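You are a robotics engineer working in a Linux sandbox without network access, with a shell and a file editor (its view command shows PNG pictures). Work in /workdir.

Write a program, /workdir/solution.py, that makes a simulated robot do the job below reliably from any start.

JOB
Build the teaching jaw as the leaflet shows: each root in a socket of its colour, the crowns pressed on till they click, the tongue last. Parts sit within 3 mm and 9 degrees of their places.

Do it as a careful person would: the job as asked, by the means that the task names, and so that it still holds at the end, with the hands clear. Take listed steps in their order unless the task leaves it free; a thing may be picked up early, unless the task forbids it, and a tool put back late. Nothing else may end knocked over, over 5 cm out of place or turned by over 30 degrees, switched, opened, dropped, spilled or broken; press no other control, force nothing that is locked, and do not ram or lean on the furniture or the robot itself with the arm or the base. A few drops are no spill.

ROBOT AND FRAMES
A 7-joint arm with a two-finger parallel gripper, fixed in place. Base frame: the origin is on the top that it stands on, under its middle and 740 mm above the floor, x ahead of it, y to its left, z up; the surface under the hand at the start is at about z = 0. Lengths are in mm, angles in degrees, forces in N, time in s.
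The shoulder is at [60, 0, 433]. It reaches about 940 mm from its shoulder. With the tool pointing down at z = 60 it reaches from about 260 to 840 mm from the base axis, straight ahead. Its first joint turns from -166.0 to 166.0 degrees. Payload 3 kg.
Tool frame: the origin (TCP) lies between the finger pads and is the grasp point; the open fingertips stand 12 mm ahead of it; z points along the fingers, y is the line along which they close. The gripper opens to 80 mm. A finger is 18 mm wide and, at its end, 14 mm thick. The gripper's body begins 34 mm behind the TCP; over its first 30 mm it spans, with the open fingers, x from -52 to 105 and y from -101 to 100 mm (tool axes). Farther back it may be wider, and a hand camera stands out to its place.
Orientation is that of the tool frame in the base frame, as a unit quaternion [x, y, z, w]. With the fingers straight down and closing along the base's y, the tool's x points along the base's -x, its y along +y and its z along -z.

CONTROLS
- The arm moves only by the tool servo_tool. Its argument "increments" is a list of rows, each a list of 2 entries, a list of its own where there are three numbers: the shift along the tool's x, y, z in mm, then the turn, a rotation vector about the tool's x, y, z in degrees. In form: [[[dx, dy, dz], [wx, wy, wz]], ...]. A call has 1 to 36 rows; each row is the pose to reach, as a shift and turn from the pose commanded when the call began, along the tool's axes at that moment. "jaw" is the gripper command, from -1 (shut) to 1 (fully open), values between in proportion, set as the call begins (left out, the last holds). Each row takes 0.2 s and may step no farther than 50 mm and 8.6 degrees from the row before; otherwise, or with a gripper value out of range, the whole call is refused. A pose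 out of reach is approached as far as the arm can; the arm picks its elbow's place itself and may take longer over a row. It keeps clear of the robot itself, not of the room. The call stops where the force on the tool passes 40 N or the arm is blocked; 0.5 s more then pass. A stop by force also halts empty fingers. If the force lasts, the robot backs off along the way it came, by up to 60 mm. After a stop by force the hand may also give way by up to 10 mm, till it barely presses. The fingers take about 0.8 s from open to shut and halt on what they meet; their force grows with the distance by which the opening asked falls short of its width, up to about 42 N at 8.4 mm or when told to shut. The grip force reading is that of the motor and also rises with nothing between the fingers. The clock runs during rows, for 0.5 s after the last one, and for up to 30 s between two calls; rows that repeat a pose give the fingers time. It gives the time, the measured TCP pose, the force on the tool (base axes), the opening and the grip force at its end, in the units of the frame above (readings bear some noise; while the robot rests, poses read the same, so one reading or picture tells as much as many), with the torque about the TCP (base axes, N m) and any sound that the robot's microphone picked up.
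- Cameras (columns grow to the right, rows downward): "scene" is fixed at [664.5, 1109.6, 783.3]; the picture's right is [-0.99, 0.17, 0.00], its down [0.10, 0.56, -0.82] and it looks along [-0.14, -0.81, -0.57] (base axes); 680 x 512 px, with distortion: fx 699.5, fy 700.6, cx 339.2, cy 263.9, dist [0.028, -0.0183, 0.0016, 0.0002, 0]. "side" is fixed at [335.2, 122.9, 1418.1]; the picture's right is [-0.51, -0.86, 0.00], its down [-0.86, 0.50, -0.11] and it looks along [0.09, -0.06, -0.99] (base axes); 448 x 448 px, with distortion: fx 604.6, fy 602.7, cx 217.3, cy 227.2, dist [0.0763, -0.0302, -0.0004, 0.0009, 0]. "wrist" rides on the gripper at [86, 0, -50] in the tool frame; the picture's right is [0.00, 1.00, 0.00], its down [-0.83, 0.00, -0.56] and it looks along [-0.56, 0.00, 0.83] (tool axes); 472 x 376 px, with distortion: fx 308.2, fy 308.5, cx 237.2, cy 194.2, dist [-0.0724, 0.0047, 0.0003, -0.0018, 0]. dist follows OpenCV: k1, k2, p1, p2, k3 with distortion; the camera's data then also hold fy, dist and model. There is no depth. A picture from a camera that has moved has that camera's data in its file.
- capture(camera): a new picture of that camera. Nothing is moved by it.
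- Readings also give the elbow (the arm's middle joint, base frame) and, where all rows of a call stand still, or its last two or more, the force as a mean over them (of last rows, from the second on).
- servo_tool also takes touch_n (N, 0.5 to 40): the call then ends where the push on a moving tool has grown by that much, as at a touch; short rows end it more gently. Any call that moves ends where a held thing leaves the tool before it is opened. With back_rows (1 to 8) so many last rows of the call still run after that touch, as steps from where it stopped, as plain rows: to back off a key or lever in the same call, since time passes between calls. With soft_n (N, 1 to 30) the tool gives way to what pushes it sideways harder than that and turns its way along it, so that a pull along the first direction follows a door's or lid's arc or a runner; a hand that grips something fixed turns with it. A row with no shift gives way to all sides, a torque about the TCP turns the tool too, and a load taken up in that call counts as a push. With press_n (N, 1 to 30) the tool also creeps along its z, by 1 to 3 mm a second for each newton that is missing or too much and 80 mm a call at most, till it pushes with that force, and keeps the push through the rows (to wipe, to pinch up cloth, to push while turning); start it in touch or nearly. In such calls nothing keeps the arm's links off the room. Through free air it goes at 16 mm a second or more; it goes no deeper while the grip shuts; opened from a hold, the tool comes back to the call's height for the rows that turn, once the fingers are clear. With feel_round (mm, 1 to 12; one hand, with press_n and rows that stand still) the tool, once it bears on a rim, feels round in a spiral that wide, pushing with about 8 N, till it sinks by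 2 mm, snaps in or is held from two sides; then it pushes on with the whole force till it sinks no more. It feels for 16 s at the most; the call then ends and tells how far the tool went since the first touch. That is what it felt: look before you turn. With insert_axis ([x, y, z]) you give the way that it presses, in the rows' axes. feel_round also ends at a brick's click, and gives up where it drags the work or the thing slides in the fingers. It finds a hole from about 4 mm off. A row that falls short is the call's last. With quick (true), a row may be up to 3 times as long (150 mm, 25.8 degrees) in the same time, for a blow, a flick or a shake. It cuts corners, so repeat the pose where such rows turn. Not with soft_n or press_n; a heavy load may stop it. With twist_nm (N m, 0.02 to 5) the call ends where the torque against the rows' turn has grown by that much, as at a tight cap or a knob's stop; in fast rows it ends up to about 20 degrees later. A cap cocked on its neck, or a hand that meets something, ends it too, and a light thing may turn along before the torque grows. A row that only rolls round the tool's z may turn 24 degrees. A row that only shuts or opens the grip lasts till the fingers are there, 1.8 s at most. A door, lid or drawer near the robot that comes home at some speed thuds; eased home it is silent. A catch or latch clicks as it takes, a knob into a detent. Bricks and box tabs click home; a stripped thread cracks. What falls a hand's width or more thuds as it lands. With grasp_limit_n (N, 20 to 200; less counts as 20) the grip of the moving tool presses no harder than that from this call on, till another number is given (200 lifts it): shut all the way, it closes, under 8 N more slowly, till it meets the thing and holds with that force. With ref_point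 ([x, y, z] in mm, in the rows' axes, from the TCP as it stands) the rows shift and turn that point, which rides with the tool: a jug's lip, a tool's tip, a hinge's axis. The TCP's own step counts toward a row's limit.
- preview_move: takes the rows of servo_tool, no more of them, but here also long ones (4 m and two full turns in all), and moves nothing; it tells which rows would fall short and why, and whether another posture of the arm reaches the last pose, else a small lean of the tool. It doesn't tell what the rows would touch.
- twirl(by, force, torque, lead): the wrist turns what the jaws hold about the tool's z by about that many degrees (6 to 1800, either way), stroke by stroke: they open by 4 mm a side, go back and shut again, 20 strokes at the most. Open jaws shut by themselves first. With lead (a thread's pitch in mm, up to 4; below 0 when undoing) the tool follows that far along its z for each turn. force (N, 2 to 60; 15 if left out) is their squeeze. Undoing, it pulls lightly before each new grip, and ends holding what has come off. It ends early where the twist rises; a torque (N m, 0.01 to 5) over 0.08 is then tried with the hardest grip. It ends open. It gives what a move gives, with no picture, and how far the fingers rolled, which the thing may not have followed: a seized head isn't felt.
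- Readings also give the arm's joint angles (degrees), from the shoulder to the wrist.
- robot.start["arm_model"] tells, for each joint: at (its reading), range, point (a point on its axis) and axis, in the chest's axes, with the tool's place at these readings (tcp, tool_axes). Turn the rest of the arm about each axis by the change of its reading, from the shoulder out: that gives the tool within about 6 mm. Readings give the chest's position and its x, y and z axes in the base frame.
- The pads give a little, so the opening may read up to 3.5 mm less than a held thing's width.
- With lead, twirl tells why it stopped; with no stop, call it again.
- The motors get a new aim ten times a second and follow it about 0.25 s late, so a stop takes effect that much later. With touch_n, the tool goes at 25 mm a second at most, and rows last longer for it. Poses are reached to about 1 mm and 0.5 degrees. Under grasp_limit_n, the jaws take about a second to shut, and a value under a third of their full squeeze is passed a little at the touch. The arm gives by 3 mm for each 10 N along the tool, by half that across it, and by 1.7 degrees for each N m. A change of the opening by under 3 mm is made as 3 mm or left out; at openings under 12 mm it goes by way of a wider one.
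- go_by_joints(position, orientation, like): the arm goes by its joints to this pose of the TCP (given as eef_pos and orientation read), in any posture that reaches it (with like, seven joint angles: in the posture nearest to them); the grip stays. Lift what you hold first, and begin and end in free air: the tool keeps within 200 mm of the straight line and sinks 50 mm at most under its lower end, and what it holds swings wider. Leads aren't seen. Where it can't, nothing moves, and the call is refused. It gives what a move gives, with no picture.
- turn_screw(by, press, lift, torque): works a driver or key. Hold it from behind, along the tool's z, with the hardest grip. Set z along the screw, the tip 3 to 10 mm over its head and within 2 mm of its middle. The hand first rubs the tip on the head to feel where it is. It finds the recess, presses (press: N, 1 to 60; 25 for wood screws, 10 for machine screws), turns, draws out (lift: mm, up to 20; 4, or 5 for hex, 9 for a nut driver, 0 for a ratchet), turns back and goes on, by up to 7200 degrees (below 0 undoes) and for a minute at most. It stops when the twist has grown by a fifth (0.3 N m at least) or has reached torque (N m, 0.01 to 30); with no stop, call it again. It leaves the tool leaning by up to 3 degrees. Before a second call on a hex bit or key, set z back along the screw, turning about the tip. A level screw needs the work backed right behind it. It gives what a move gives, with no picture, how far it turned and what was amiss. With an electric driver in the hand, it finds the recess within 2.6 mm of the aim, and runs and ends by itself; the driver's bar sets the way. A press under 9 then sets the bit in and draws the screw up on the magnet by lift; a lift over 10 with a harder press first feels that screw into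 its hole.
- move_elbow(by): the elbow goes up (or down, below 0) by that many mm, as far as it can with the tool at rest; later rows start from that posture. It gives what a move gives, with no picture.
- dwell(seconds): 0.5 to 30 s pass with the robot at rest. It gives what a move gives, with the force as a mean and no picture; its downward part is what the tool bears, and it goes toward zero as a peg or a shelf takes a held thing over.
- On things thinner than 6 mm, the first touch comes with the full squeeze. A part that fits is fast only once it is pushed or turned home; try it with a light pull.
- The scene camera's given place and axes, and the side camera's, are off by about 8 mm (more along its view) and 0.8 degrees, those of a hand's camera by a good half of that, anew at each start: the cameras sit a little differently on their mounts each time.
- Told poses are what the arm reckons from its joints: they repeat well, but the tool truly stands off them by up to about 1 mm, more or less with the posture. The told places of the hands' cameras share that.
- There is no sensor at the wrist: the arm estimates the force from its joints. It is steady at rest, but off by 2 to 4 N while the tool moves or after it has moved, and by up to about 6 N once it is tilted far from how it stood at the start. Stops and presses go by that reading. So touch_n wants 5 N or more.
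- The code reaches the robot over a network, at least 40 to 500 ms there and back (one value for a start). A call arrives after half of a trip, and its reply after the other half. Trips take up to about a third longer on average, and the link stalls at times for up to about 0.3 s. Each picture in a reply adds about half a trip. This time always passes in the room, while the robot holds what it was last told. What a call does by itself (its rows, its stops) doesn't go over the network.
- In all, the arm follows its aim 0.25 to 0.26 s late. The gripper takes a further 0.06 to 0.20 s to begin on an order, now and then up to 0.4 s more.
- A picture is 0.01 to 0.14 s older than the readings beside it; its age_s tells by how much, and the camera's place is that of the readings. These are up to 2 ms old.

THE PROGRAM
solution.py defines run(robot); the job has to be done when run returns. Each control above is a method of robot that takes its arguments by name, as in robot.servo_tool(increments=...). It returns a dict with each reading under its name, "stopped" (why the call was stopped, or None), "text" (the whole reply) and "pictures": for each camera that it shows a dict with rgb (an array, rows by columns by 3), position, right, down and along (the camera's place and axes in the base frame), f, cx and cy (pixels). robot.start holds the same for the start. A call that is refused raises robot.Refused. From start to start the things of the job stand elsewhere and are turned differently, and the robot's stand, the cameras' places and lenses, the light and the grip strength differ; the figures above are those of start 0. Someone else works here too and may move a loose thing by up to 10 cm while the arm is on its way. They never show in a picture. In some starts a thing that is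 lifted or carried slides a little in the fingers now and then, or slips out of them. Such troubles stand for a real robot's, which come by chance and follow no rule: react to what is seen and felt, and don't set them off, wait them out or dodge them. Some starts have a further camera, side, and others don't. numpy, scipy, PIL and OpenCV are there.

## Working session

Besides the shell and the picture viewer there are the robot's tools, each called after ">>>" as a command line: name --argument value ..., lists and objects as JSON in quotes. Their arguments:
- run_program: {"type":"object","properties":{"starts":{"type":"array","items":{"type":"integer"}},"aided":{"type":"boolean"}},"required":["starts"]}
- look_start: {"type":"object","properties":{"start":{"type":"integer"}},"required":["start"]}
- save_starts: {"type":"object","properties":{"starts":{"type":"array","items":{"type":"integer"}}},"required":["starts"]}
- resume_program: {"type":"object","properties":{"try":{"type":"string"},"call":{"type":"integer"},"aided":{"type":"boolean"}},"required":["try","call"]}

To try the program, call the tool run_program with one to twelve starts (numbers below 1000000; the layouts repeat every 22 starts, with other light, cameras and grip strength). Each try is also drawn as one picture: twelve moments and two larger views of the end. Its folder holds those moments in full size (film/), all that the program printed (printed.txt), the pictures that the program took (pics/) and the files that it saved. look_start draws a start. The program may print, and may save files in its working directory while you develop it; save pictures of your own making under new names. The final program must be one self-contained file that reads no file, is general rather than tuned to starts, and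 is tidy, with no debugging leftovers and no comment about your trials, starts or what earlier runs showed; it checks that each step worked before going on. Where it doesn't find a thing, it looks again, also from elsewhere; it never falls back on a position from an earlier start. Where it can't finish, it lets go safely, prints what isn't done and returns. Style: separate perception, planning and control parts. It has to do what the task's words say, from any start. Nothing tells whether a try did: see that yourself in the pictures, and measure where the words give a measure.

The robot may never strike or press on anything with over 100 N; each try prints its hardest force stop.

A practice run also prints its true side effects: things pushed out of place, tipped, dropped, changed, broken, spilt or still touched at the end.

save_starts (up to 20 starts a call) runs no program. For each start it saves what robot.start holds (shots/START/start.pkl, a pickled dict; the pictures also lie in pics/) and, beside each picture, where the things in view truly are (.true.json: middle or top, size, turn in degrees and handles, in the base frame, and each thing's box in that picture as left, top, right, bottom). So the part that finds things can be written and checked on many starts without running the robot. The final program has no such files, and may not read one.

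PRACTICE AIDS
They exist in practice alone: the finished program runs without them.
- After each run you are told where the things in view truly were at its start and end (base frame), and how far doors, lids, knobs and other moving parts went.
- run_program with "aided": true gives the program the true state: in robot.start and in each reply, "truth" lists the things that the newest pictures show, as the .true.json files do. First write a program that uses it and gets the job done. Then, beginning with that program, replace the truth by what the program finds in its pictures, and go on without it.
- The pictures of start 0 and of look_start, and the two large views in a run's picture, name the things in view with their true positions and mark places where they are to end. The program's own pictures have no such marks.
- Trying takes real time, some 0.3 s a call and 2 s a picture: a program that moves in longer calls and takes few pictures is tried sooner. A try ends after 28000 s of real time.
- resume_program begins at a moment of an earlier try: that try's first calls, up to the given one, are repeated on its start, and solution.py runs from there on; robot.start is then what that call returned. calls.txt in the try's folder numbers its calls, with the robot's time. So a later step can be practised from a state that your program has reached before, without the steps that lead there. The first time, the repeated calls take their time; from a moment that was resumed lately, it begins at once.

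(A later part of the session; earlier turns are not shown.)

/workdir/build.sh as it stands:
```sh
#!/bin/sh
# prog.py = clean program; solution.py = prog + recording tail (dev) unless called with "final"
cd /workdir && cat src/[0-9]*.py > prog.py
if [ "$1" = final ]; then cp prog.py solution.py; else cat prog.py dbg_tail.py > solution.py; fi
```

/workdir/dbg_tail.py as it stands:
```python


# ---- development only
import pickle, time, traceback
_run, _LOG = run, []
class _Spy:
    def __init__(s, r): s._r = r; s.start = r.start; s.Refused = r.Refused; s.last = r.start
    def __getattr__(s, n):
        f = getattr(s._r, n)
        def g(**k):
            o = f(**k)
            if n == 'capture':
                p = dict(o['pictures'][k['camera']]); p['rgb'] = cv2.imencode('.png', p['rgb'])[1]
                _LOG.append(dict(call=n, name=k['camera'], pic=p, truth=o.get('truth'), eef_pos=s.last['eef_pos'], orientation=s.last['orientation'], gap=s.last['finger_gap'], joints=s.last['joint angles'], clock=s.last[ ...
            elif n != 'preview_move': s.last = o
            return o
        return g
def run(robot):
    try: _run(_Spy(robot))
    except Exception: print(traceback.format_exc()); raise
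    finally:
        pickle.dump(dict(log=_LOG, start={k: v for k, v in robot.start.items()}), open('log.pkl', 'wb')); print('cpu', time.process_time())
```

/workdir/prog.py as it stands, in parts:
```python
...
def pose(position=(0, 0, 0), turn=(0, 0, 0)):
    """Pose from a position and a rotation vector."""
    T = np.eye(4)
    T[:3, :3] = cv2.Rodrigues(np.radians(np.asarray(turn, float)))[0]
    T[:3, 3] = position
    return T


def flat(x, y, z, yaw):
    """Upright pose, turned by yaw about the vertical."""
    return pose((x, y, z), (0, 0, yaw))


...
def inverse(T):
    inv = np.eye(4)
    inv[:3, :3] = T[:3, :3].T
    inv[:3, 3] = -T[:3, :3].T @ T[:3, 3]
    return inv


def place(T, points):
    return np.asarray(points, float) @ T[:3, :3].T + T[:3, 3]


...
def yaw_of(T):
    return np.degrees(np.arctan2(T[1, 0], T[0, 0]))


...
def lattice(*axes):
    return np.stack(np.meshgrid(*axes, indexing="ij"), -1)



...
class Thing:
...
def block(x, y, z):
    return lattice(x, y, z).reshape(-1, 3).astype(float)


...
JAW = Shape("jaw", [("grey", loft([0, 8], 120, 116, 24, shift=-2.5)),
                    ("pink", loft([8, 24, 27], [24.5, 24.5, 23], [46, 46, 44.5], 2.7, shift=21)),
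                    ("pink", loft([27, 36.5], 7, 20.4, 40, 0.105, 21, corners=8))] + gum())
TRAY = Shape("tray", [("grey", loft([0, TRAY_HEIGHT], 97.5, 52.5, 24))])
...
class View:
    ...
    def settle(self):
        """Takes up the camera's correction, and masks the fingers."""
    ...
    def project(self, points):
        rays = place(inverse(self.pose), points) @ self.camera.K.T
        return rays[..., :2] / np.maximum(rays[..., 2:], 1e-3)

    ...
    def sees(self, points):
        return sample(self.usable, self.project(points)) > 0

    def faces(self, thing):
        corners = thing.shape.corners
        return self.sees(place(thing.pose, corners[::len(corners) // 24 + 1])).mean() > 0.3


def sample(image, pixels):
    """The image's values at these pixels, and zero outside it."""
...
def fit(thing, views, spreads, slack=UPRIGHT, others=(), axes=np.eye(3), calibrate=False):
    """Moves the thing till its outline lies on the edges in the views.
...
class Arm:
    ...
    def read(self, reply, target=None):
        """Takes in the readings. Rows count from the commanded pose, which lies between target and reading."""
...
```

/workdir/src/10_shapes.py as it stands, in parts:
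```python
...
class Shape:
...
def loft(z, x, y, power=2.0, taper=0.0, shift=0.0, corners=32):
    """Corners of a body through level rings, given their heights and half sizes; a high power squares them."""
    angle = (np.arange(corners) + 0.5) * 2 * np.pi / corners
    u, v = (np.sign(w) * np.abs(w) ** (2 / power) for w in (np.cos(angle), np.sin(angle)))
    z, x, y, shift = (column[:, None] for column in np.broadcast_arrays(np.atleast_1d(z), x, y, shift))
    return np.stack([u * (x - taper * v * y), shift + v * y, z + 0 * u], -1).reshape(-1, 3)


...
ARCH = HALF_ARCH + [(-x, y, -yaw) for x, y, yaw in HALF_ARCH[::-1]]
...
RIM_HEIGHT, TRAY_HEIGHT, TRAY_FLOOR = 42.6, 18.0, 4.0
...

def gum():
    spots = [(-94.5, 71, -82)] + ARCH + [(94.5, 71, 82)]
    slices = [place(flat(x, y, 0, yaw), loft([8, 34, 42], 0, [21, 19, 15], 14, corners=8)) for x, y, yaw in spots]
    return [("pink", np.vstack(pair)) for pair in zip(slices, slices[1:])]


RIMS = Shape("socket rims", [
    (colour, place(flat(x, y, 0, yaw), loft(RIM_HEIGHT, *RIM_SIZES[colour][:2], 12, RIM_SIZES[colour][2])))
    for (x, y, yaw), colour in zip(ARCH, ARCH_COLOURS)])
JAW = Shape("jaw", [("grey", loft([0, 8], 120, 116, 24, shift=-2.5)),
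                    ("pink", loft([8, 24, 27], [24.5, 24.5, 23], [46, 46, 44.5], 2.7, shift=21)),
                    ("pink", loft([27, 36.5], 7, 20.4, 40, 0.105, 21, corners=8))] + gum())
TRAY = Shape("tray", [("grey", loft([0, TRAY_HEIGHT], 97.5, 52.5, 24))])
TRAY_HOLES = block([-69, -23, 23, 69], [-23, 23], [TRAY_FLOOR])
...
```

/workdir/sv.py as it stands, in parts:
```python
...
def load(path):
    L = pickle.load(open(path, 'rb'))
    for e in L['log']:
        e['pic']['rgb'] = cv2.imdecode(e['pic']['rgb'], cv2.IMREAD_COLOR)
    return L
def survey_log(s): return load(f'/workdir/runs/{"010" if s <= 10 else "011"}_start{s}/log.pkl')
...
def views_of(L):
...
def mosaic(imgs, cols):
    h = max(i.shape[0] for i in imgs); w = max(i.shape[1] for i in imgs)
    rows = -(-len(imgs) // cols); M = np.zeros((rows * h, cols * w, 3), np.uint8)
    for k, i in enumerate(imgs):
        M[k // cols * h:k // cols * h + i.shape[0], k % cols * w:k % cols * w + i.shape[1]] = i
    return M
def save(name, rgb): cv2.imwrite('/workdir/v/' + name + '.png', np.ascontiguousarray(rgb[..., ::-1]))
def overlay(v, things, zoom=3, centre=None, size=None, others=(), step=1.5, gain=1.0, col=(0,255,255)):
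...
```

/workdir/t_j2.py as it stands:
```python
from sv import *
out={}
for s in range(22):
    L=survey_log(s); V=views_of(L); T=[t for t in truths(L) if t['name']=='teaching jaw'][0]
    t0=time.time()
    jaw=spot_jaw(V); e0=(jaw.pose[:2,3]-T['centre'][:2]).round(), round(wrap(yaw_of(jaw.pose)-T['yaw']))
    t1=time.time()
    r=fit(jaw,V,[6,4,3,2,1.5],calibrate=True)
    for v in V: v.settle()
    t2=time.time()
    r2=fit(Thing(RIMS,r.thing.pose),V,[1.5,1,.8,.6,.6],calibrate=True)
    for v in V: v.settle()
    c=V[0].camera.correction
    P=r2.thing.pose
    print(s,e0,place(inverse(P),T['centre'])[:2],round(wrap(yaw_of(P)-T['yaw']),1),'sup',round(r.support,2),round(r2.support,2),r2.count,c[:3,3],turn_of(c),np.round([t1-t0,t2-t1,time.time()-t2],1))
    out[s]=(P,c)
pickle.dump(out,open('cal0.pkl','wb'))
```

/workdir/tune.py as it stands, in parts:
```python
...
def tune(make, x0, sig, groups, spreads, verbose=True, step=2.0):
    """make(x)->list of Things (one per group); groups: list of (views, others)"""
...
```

View /workdir/v/a.png

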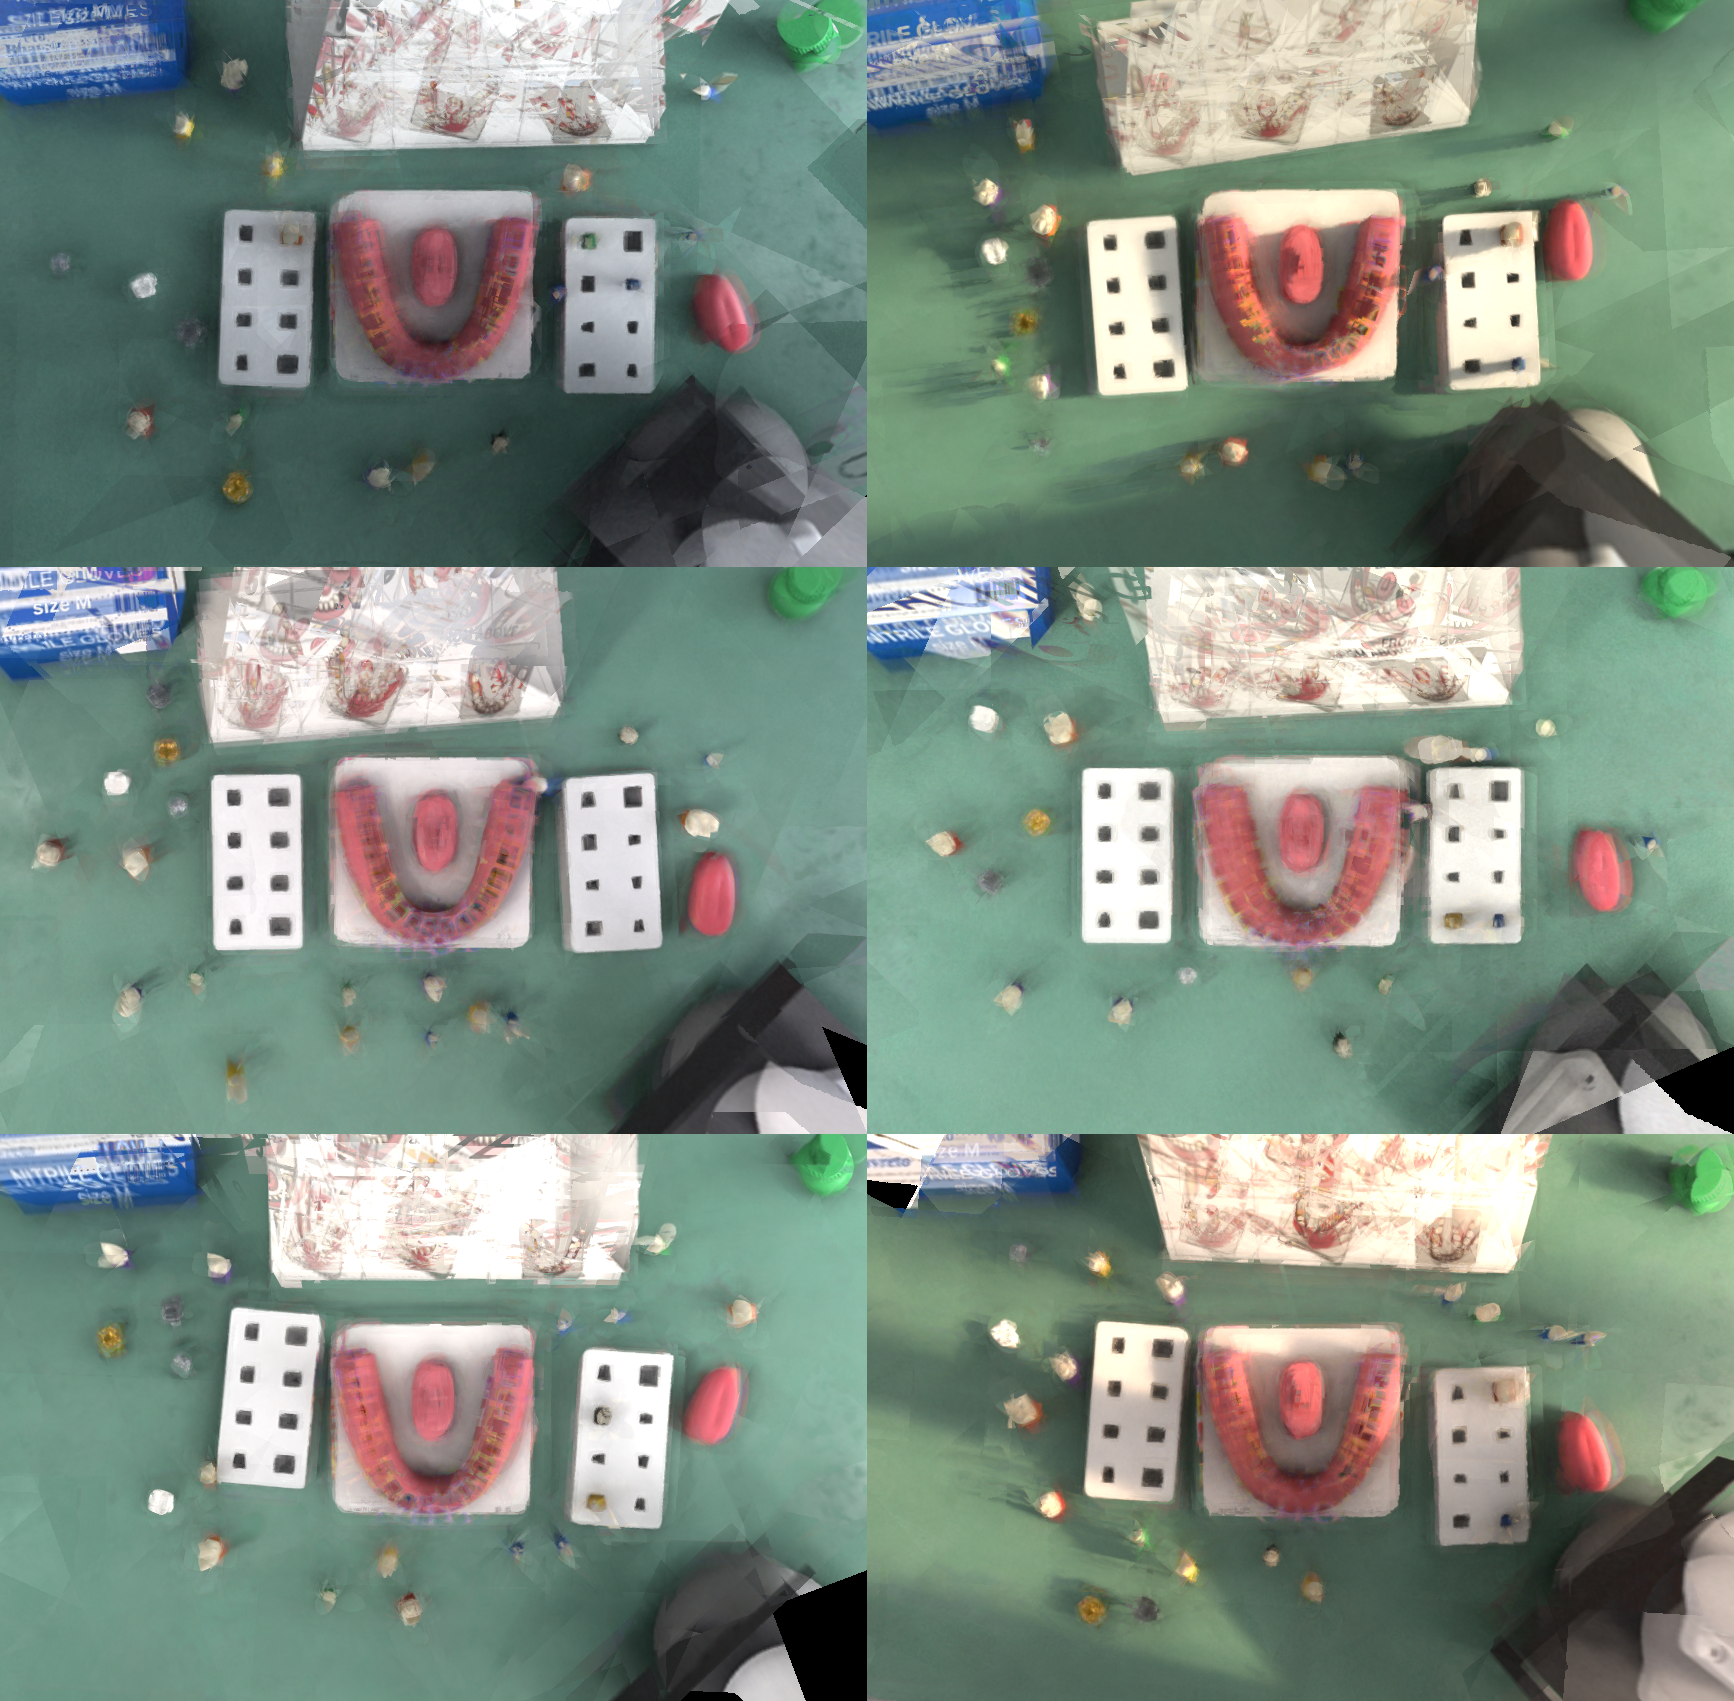

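```bash
cd /workdir && python3 - <<'EOF'
p='src/10_shapes.py'; s=open(p).read()
old=s[s.index('def gum():'):s.index('RIMS = Shape')]
new='''def gum():
    spots = [(-95.9, 75.0, -81)] + ARCH + [(95.9, 75.0, 81)]
    widths = np.array([21, 22.1, 23.7, 23.5, 21.2, 20.4, 19.2, 17.7, 17.5])
    slices = [place(flat(x, y, 0, yaw), loft([12, 34.5, 42.3], 0, width - np.array([0, 2.4, 4.5]), 14, corners=8))
              for (x, y, yaw), width in zip(spots, np.r_[widths, widths[::-1]])]
    return [("pink", np.vstack(pair)) for pair in zip(slices, slices[1:])]


'''
s=s.replace(old,new)
s=s.replace('''JAW = Shape("jaw", [("grey", loft([0, 8], 120, 116, 24, shift=-2.5)),
                    ("pink", loft([8, 24, 27], [24.5, 24.5, 23], [46, 46, 44.5], 2.7, shift=21)),''','''JAW = Shape("jaw", [("grey", loft([0, 12], 119.4, 115.2, 15, shift=-2.6, corners=48)),
                    ("pink", loft([12, 27], [24.1, 25.3], [44.6, 45.9], 2.6, shift=21.2)),''')
s=s.replace('loft([0, TRAY_HEIGHT], 97.5, 52.5, 24)','loft([0, TRAY_HEIGHT], 53, 105, 18)')
open(p,'w').write(s)
EOF
./build.sh; OMP_NUM_THREADS=1 python3 t_j2.py
```

```text
0 (array([2., 0.]), -6) [-0.68 -2.46] -0.6 sup 0.44 0.34 2406 [ 4.96  4.31 -4.01] [ 0.48 -0.25  0.51] [0.6 0.3 0.2]
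1 (array([3., 1.]), -1) [ 0.28 -1.54] -0.3 sup 0.43 0.3 2554 [-1.79  0.69  0.26] [-0.3  -0.36  0.63] [0.6 0.3 0.2]
2 (array([ 5., -4.]), -1) [-0.17 -2.57] 0.2 sup 0.43 0.3 1787 [-2.13 -5.85 -5.08] [-0.14 -0.02  0.02] [0.6 0.2 0.1]
3 (array([ 3., -1.]), -4) [ 0.41 -1.52] -0.1 sup 0.38 0.24 2267 [-0.34  1.44  1.74] [-0.07  0.32  0.08] [0.5 0.3 0.2]
4 (array([ 4., -4.]), 0) [ 0.87 -1.95] -0.5 sup 0.37 0.25 2434 [-1.46 -1.95  2.02] [-0.45  0.27  0.04] [0.6 0.3 0.2]
5 (array([3., 0.]), -4) [ 0.2  -0.85] 0.5 sup 0.41 0.31 2506 [-2.4   2.26 -5.11] [0.53 0.31 0.42] [0.6 0.3 0.2]
6 (array([ 4., -6.]), 3) [-1.35 -3.26] -0.2 sup 0.39 0.27 2733 [ 3.33 -4.61  2.17] [-0.46 -0.43  0.4 ] [0.6 0.3 0.2]
7 (array([6., 0.]), -5) [ 0.1  -2.47] -0.1 sup 0.38 0.21 2691 [ 5.35 -3.44 12.06] [-0.14  0.   -0.39] [0.6 0.3 0.2]
8 (array([ 2., -2.]), 2) [0.12 0.57] 0.4 sup 0.41 0.28 2618 [0.8  2.87 2.79] [0.03 0.2  0.26] [0.6 0.3 0.2]
9 (array([0., 0.]), -5) [-0.78 -2.18] -0.1 sup 0.4 0.29 2630 [ 0.62 -0.8   1.79] [-0.15  0.31 -0.41] [0.6 0.3 0.2]
10 (array([ 1., -4.]), -4) [ 0.66 -2.13] -0.1 sup 0.43 0.27 2821 [ 2.09 -0.93  5.98] [ 0.36 -0.06 -0.17] [0.6 0.3 0.2]
11 (array([ 3., -4.]), 1) [-0.49 -2.72] 0.0 sup 0.45 0.33 2498 [ 0.34 -0.48 -0.39] [ 0.26 -0.22 -0.  ] [0.6 0.3 0.2]
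12 (array([1., 0.]), -1) [ 1.2  -1.61] 0.2 sup 0.38 0.24 2198 [-2.   -0.02  3.81] [-0.32  0.24 -0.15] [0.6 0.3 0.2]
13 (array([ 2., -1.]), 4) [ 0.13 -2.88] 0.4 sup 0.41 0.27 2604 [-2.31  1.08  2.3 ] [-0.15  0.39 -0.42] [0.6 0.3 0.2]
14 (array([ 5., -4.]), -1) [ 0.7  -1.57] -0.1 sup 0.38 0.27 2959 [ 2.86 -6.84 11.06] [-0.04  0.23  0.36] [0.6 0.3 0.2]
15 (array([0., 0.]), 0) [ 0.15 -2.39] -0.5 sup 0.42 0.29 2363 [-0.5  -1.29 -4.81] [ 0.04 -0.27 -0.11] [0.6 0.2 0.2]
16 (array([5., 4.]), -10) [ 0.07 -1.64] 0.2 sup 0.41 0.26 2022 [ 2.77 -2.22 -0.69] [0.38 0.13 0.36] [0.6 0.2 0.1]
17 (array([ 2., -4.]), -1) [-0.22 -1.55] -0.2 sup 0.43 0.29 2725 [-1.23 -3.51 -6.8 ] [-0.12 -0.44  0.49] [0.6 0.3 0.2]
18 (array([ 4., -4.]), -1) [ 0.94 -1.87] 0.3 sup 0.39 0.31 2622 [-0.34 -2.37 -0.49] [ 0.01 -0.11 -0.13] [0.6 0.3 0.2]
19 (array([ 0., -2.]), 3) [ 2.   -1.88] 0.3 sup 0.42 0.29 2484 [1.37 0.81 3.08] [-0.23 -0.17  0.59] [0.6 0.3 0.2]
20 (array([ 2., -3.]), -3) [ 0.18 -0.56] 0.6 sup 0.42 0.29 2653 [-4.47 -2.75 13.46] [ 0.17 -0.5  -0.35] [0.6 0.3 0.2]
21 (array([1., 1.]), 1) [ 0.52 -1.26] 0.1 sup 0.37 0.22 2639 [ 2.84 -2.18 13.69] [ 0.14 -0.02 -0.15] [0.6 0.3 0.2]
```

```bash
cd /workdir
cat > t_tray.py <<'EOF'
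from tune import *
cal=pickle.load(open('cal0.pkl','rb'))
out={}
data=[]
for s in (0,1,2,5,9,11,15,17,18):
    L=survey_log(s); V=views_of(L); P,c=cal[s]; V[0].camera.correction=c
    for v in V: v.settle()
    jaw=Thing(JAW,P); ts=[]
    for side in (-1,1):
        best=max((fit(Thing(TRAY,P@flat(side*x,y,0,0)),V,[10,6,4,2,1.5,1],others=[jaw]) for x in (195,220) for y in (-30,10)),key=lambda r:r.support)
        R=inverse(P)@best.thing.pose; print(s,side,R[:2,3],round(yaw_of(R),1),round(best.support,2)); ts.append(best.thing.pose)
        data.append((best.thing.pose,V,jaw,side))
    out[s]=ts
mk=lambda x: Shape('tray',[('grey',loft([0,x[2]],x[0],x[1],x[3],corners=48))])
x=tune(lambda x:[Thing(mk(x),d[0]) for d in data],[53,105,18,18],[2,2,2,5],[(d[1],[d[2]]) for d in data],[2,1.5,1,1],step=6); print(x)
ims=[]
for T,V,jaw,side in data[:12]:
    G=place(T,lattice(np.arange(115,-115,-.5),np.arange(-65,65,.5),[x[2]])[:,:,0][...,[1,0,2]]); st=[]
    for v in V:
        a=sample(v.rgb.astype(np.float32),v.project(G)); a[~v.sees(G)]=np.nan; st.append(a)
    im=np.nan_to_num(np.nanmedian(st,0)).clip(0,255).astype(np.uint8)
    for a in (-26,26): im[:,int((a+65)*2)]=(255,0,0)
    for a in (-78,-26,26,78): im[int((115-a)*2)]=(255,0,0)
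    ims.append(im)
save('a',mosaic(ims,6))
EOF
OMP_NUM_THREADS=1 python3 t_tray.py 2>/dev/null
```

```text
0 -1 [-201.04  -17.77] -1.9 0.36
0 1 [211.55 -25.69] -0.3 0.38
1 -1 [-195.94  -27.2 ] 4.1 0.37
1 1 [229.38 -18.4 ] 2.6 0.32
2 -1 [-209.9    -5.41] -0.1 0.37
2 1 [216.33 -21.63] 1.0 0.34
5 -1 [-211.39  -12.64] 0.6 0.3
5 1 [216.08 -15.55] 3.0 0.33
9 -1 [-209.66   -5.38] 0.2 0.3
9 1 [210.52  -5.43] 0.1 0.36
11 -1 [-198.91   23.46] -5.6 0.37
11 1 [227.03 -25.37] -3.9 0.33
15 -1 [-213.67  -23.86] 1.6 0.29
15 1 [197.37 -46.03] 3.4 0.15
17 -1 [-198.52  -25.14] 4.6 0.38
17 1 [220.06   7.  ] 4.4 0.33
18 -1 [-199.55    7.78] -4.3 0.37
18 1 [217.64 -46.67] 1.5 0.31
2 10816 med 0.416 sup 0.545
1.5 10959 med 0.407 sup 0.492
1 10977 med 0.408 sup 0.438
1 10976 med 0.408 sup 0.437
[ 54.68 106.35  15.28  21.53]
```

View /workdir/v/a.png

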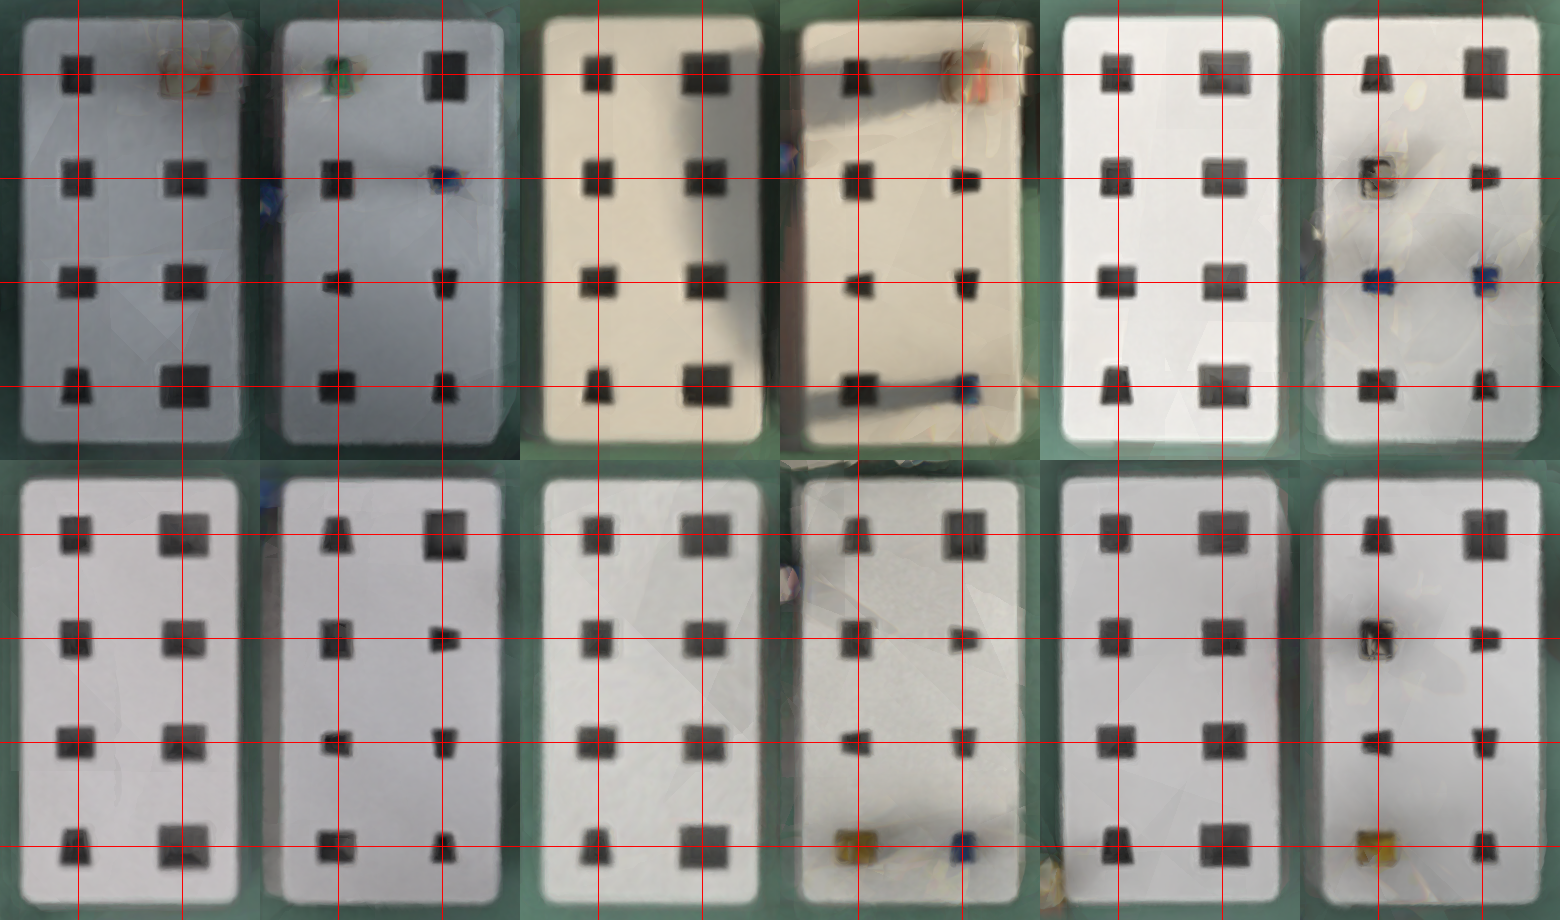

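```bash
cd /workdir && cat > t_leaf.py <<'EOF'
from tune import *
cal=pickle.load(open('cal0.pkl','rb'))
def mk(x):
    return Shape('leaflet',[('grey',place(pose((0,0,x[4]),(-x[2],0,0)),block([-x[0],x[0]],[0,2],[0,x[1]]))),('grey',block([-x[0],x[0]],[0,x[3]],[0,3]))])
x0=[210,297,28,170,1]; data=[]
for s in (0,1,2,5,9,11,17,18):
    L=survey_log(s); V=views_of(L); P,c=cal[s]; V[0].camera.correction=c
    for v in V: v.settle()
    jaw=Thing(JAW,P)
    best=max((fit(Thing(mk(x0),P@flat(x,y,0,0)),V,[15,10,6,4,2],others=[jaw]) for x in (-60,-20,20,60) for y in (150,180)),key=lambda r:r.support)
    R=inverse(P)@best.thing.pose; print(s,R[:2,3],round(yaw_of(R),1),round(best.support,2))
    if best.support>.3: data.append((best.thing.pose,V,jaw))
x=tune(lambda x:[Thing(mk(x),d[0]) for d in data],x0,[5,10,3,30,2],[(d[1],[d[2]]) for d in data],[12,8,4,2,1.5],step=6); print(x)
T,V,jaw=data[0]
save('a',mosaic([overlay(V[k],[Thing(mk(x),T)],1,step=2,col=(255,0,0)) for k in (0,2,3,4,5,6,10,11,12,15,16,17)],4))
EOF
OMP_NUM_THREADS=1 python3 t_leaf.py 2>/dev/null
```

```text
0 [ 51.26 169.09] 1.4 0.55
1 [ -4.32 166.85] 8.6 0.5
2 [ 13.11 166.6 ] -1.4 0.51
5 [-58.38 149.95] 4.4 0.46
9 [ 38.64 168.23] 2.8 0.48
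11 [ 15.68 166.49] -0.5 0.44
17 [ 38.73 170.87] 6.8 0.42
18 [ 48.29 187.26] -2.4 0.48
12 9109 med 0.569 sup 0.649
8 9398 med 0.492 sup 0.651
4 8939 med 0.469 sup 0.623
2 8964 med 0.462 sup 0.542
1.5 8556 med 0.452 sup 0.499
[210.7  322.    29.8  193.12   1.11]
```

View /workdir/v/a.png

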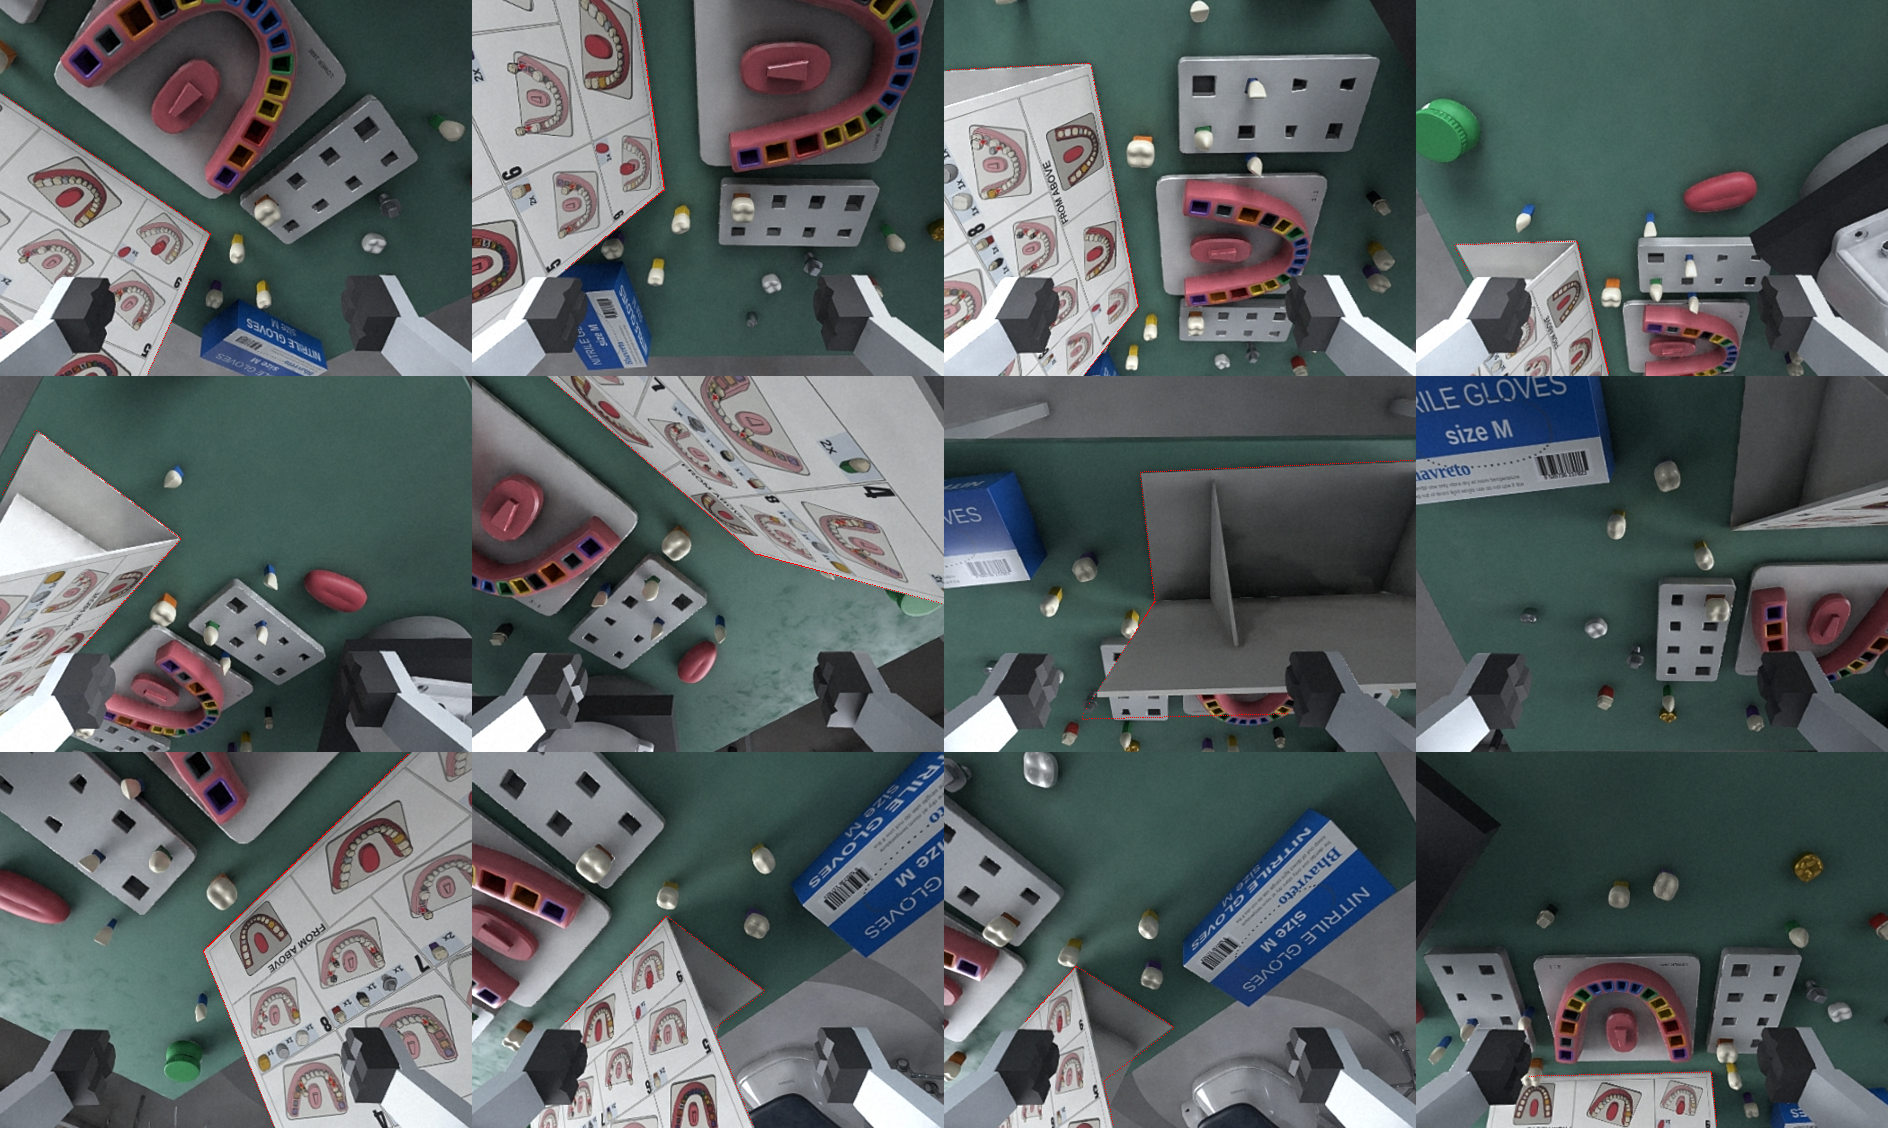

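```bash
cd /workdir && cat > t_box.py <<'EOF'
from tune import *
cal=pickle.load(open('cal0.pkl','rb'))
mk=lambda x: Shape('box',[('blue',block([-x[0],x[0]],[-x[1],x[1]],[0,x[2]]))])
mj=lambda x: Shape('jar',[('green',loft([0,x[1]],x[0],x[0])),('green',loft([x[1],x[3]],x[2],x[2]))])
x0=[120,60,75]; j0=[28,30,30,45]; data=[]; dj=[]
for s in (0,1,5,9,11,18):
    L=survey_log(s); V=views_of(L); P,c=cal[s]; V[0].camera.correction=c
    for v in V: v.settle()
    best=max((fit(Thing(mk(x0),P@flat(x,y,0,5)),V,[15,10,6,4,3]) for x in (-440,-410) for y in (260,290,320)),key=lambda r:r.support)
    R=inverse(P)@best.thing.pose; print(s,R[:2,3],round(yaw_of(R),1),round(best.support,2)); data.append((best.thing.pose,V))
    best=max((fit(Thing(mj(j0),P@flat(x,y,0,5)),V,[10,6,4,3]) for x in (430,450,470) for y in (290,310,330)),key=lambda r:r.support)
    R=inverse(P)@best.thing.pose; print('  jar',s,R[:2,3],round(best.support,2)); dj.append((best.thing.pose,V))
x=x0; j=j0
for it in range(3):
    x=tune(lambda x:[Thing(mk(x),d[0]) for d in data],x,[10,10,10],[(d[1],[]) for d in data],[8,4,2],step=6,verbose=False); print(x)
    data=[(fit(Thing(mk(x),T),V,[6,4,2]).thing.pose,V) for T,V in data]
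    j=tune(lambda x:[Thing(mj(x),d[0]) for d in dj],j,[5,10,5,10],[(d[1],[]) for d in dj],[8,4,2],step=3,verbose=False); print(j)
    dj=[(fit(Thing(mj(j),T),V,[6,4,2]).thing.pose,V) for T,V in dj]
ims=[]
for sh,D,size in ((mk(x),data,300),(mj(j),dj,150)):
  for T,V in D[:3]:
    t=Thing(sh,T); ims+=[overlay(v,[t],300/size,t.middle,size,step=2,col=(255,0,0)) for v in V if v.faces(t)][:4]
save('a',mosaic(ims,6))
EOF
OMP_NUM_THREADS=1 python3 t_box.py 2>/dev/null
```

```text
0 [-425.4   293.97] 5.5 0.39
  jar 0 [453.8  294.49] 0.34
1 [-439.82  270.97] 9.6 0.29
  jar 1 [437.84 343.64] 0.38
5 [-436.17  299.93] 6.8 0.33
  jar 5 [444.59 315.77] 0.46
9 [-428.23  307.78] 5.5 0.37
  jar 9 [448.59 317.3 ] 0.35
11 [-410.21  328.69] 3.9 0.37
  jar 11 [470.18 305.51] 0.42
18 [-395.93  338.13] 1.3 0.34
  jar 18 [482.67 281.43] 0.37
[121.02  59.24  53.07]
[30.23 32.44 30.14 42.22]
[120.89  58.58  54.08]
[30.88 31.99 30.18 41.31]
[120.8   58.2   54.74]
[31.2  31.33 30.16 41.03]
```

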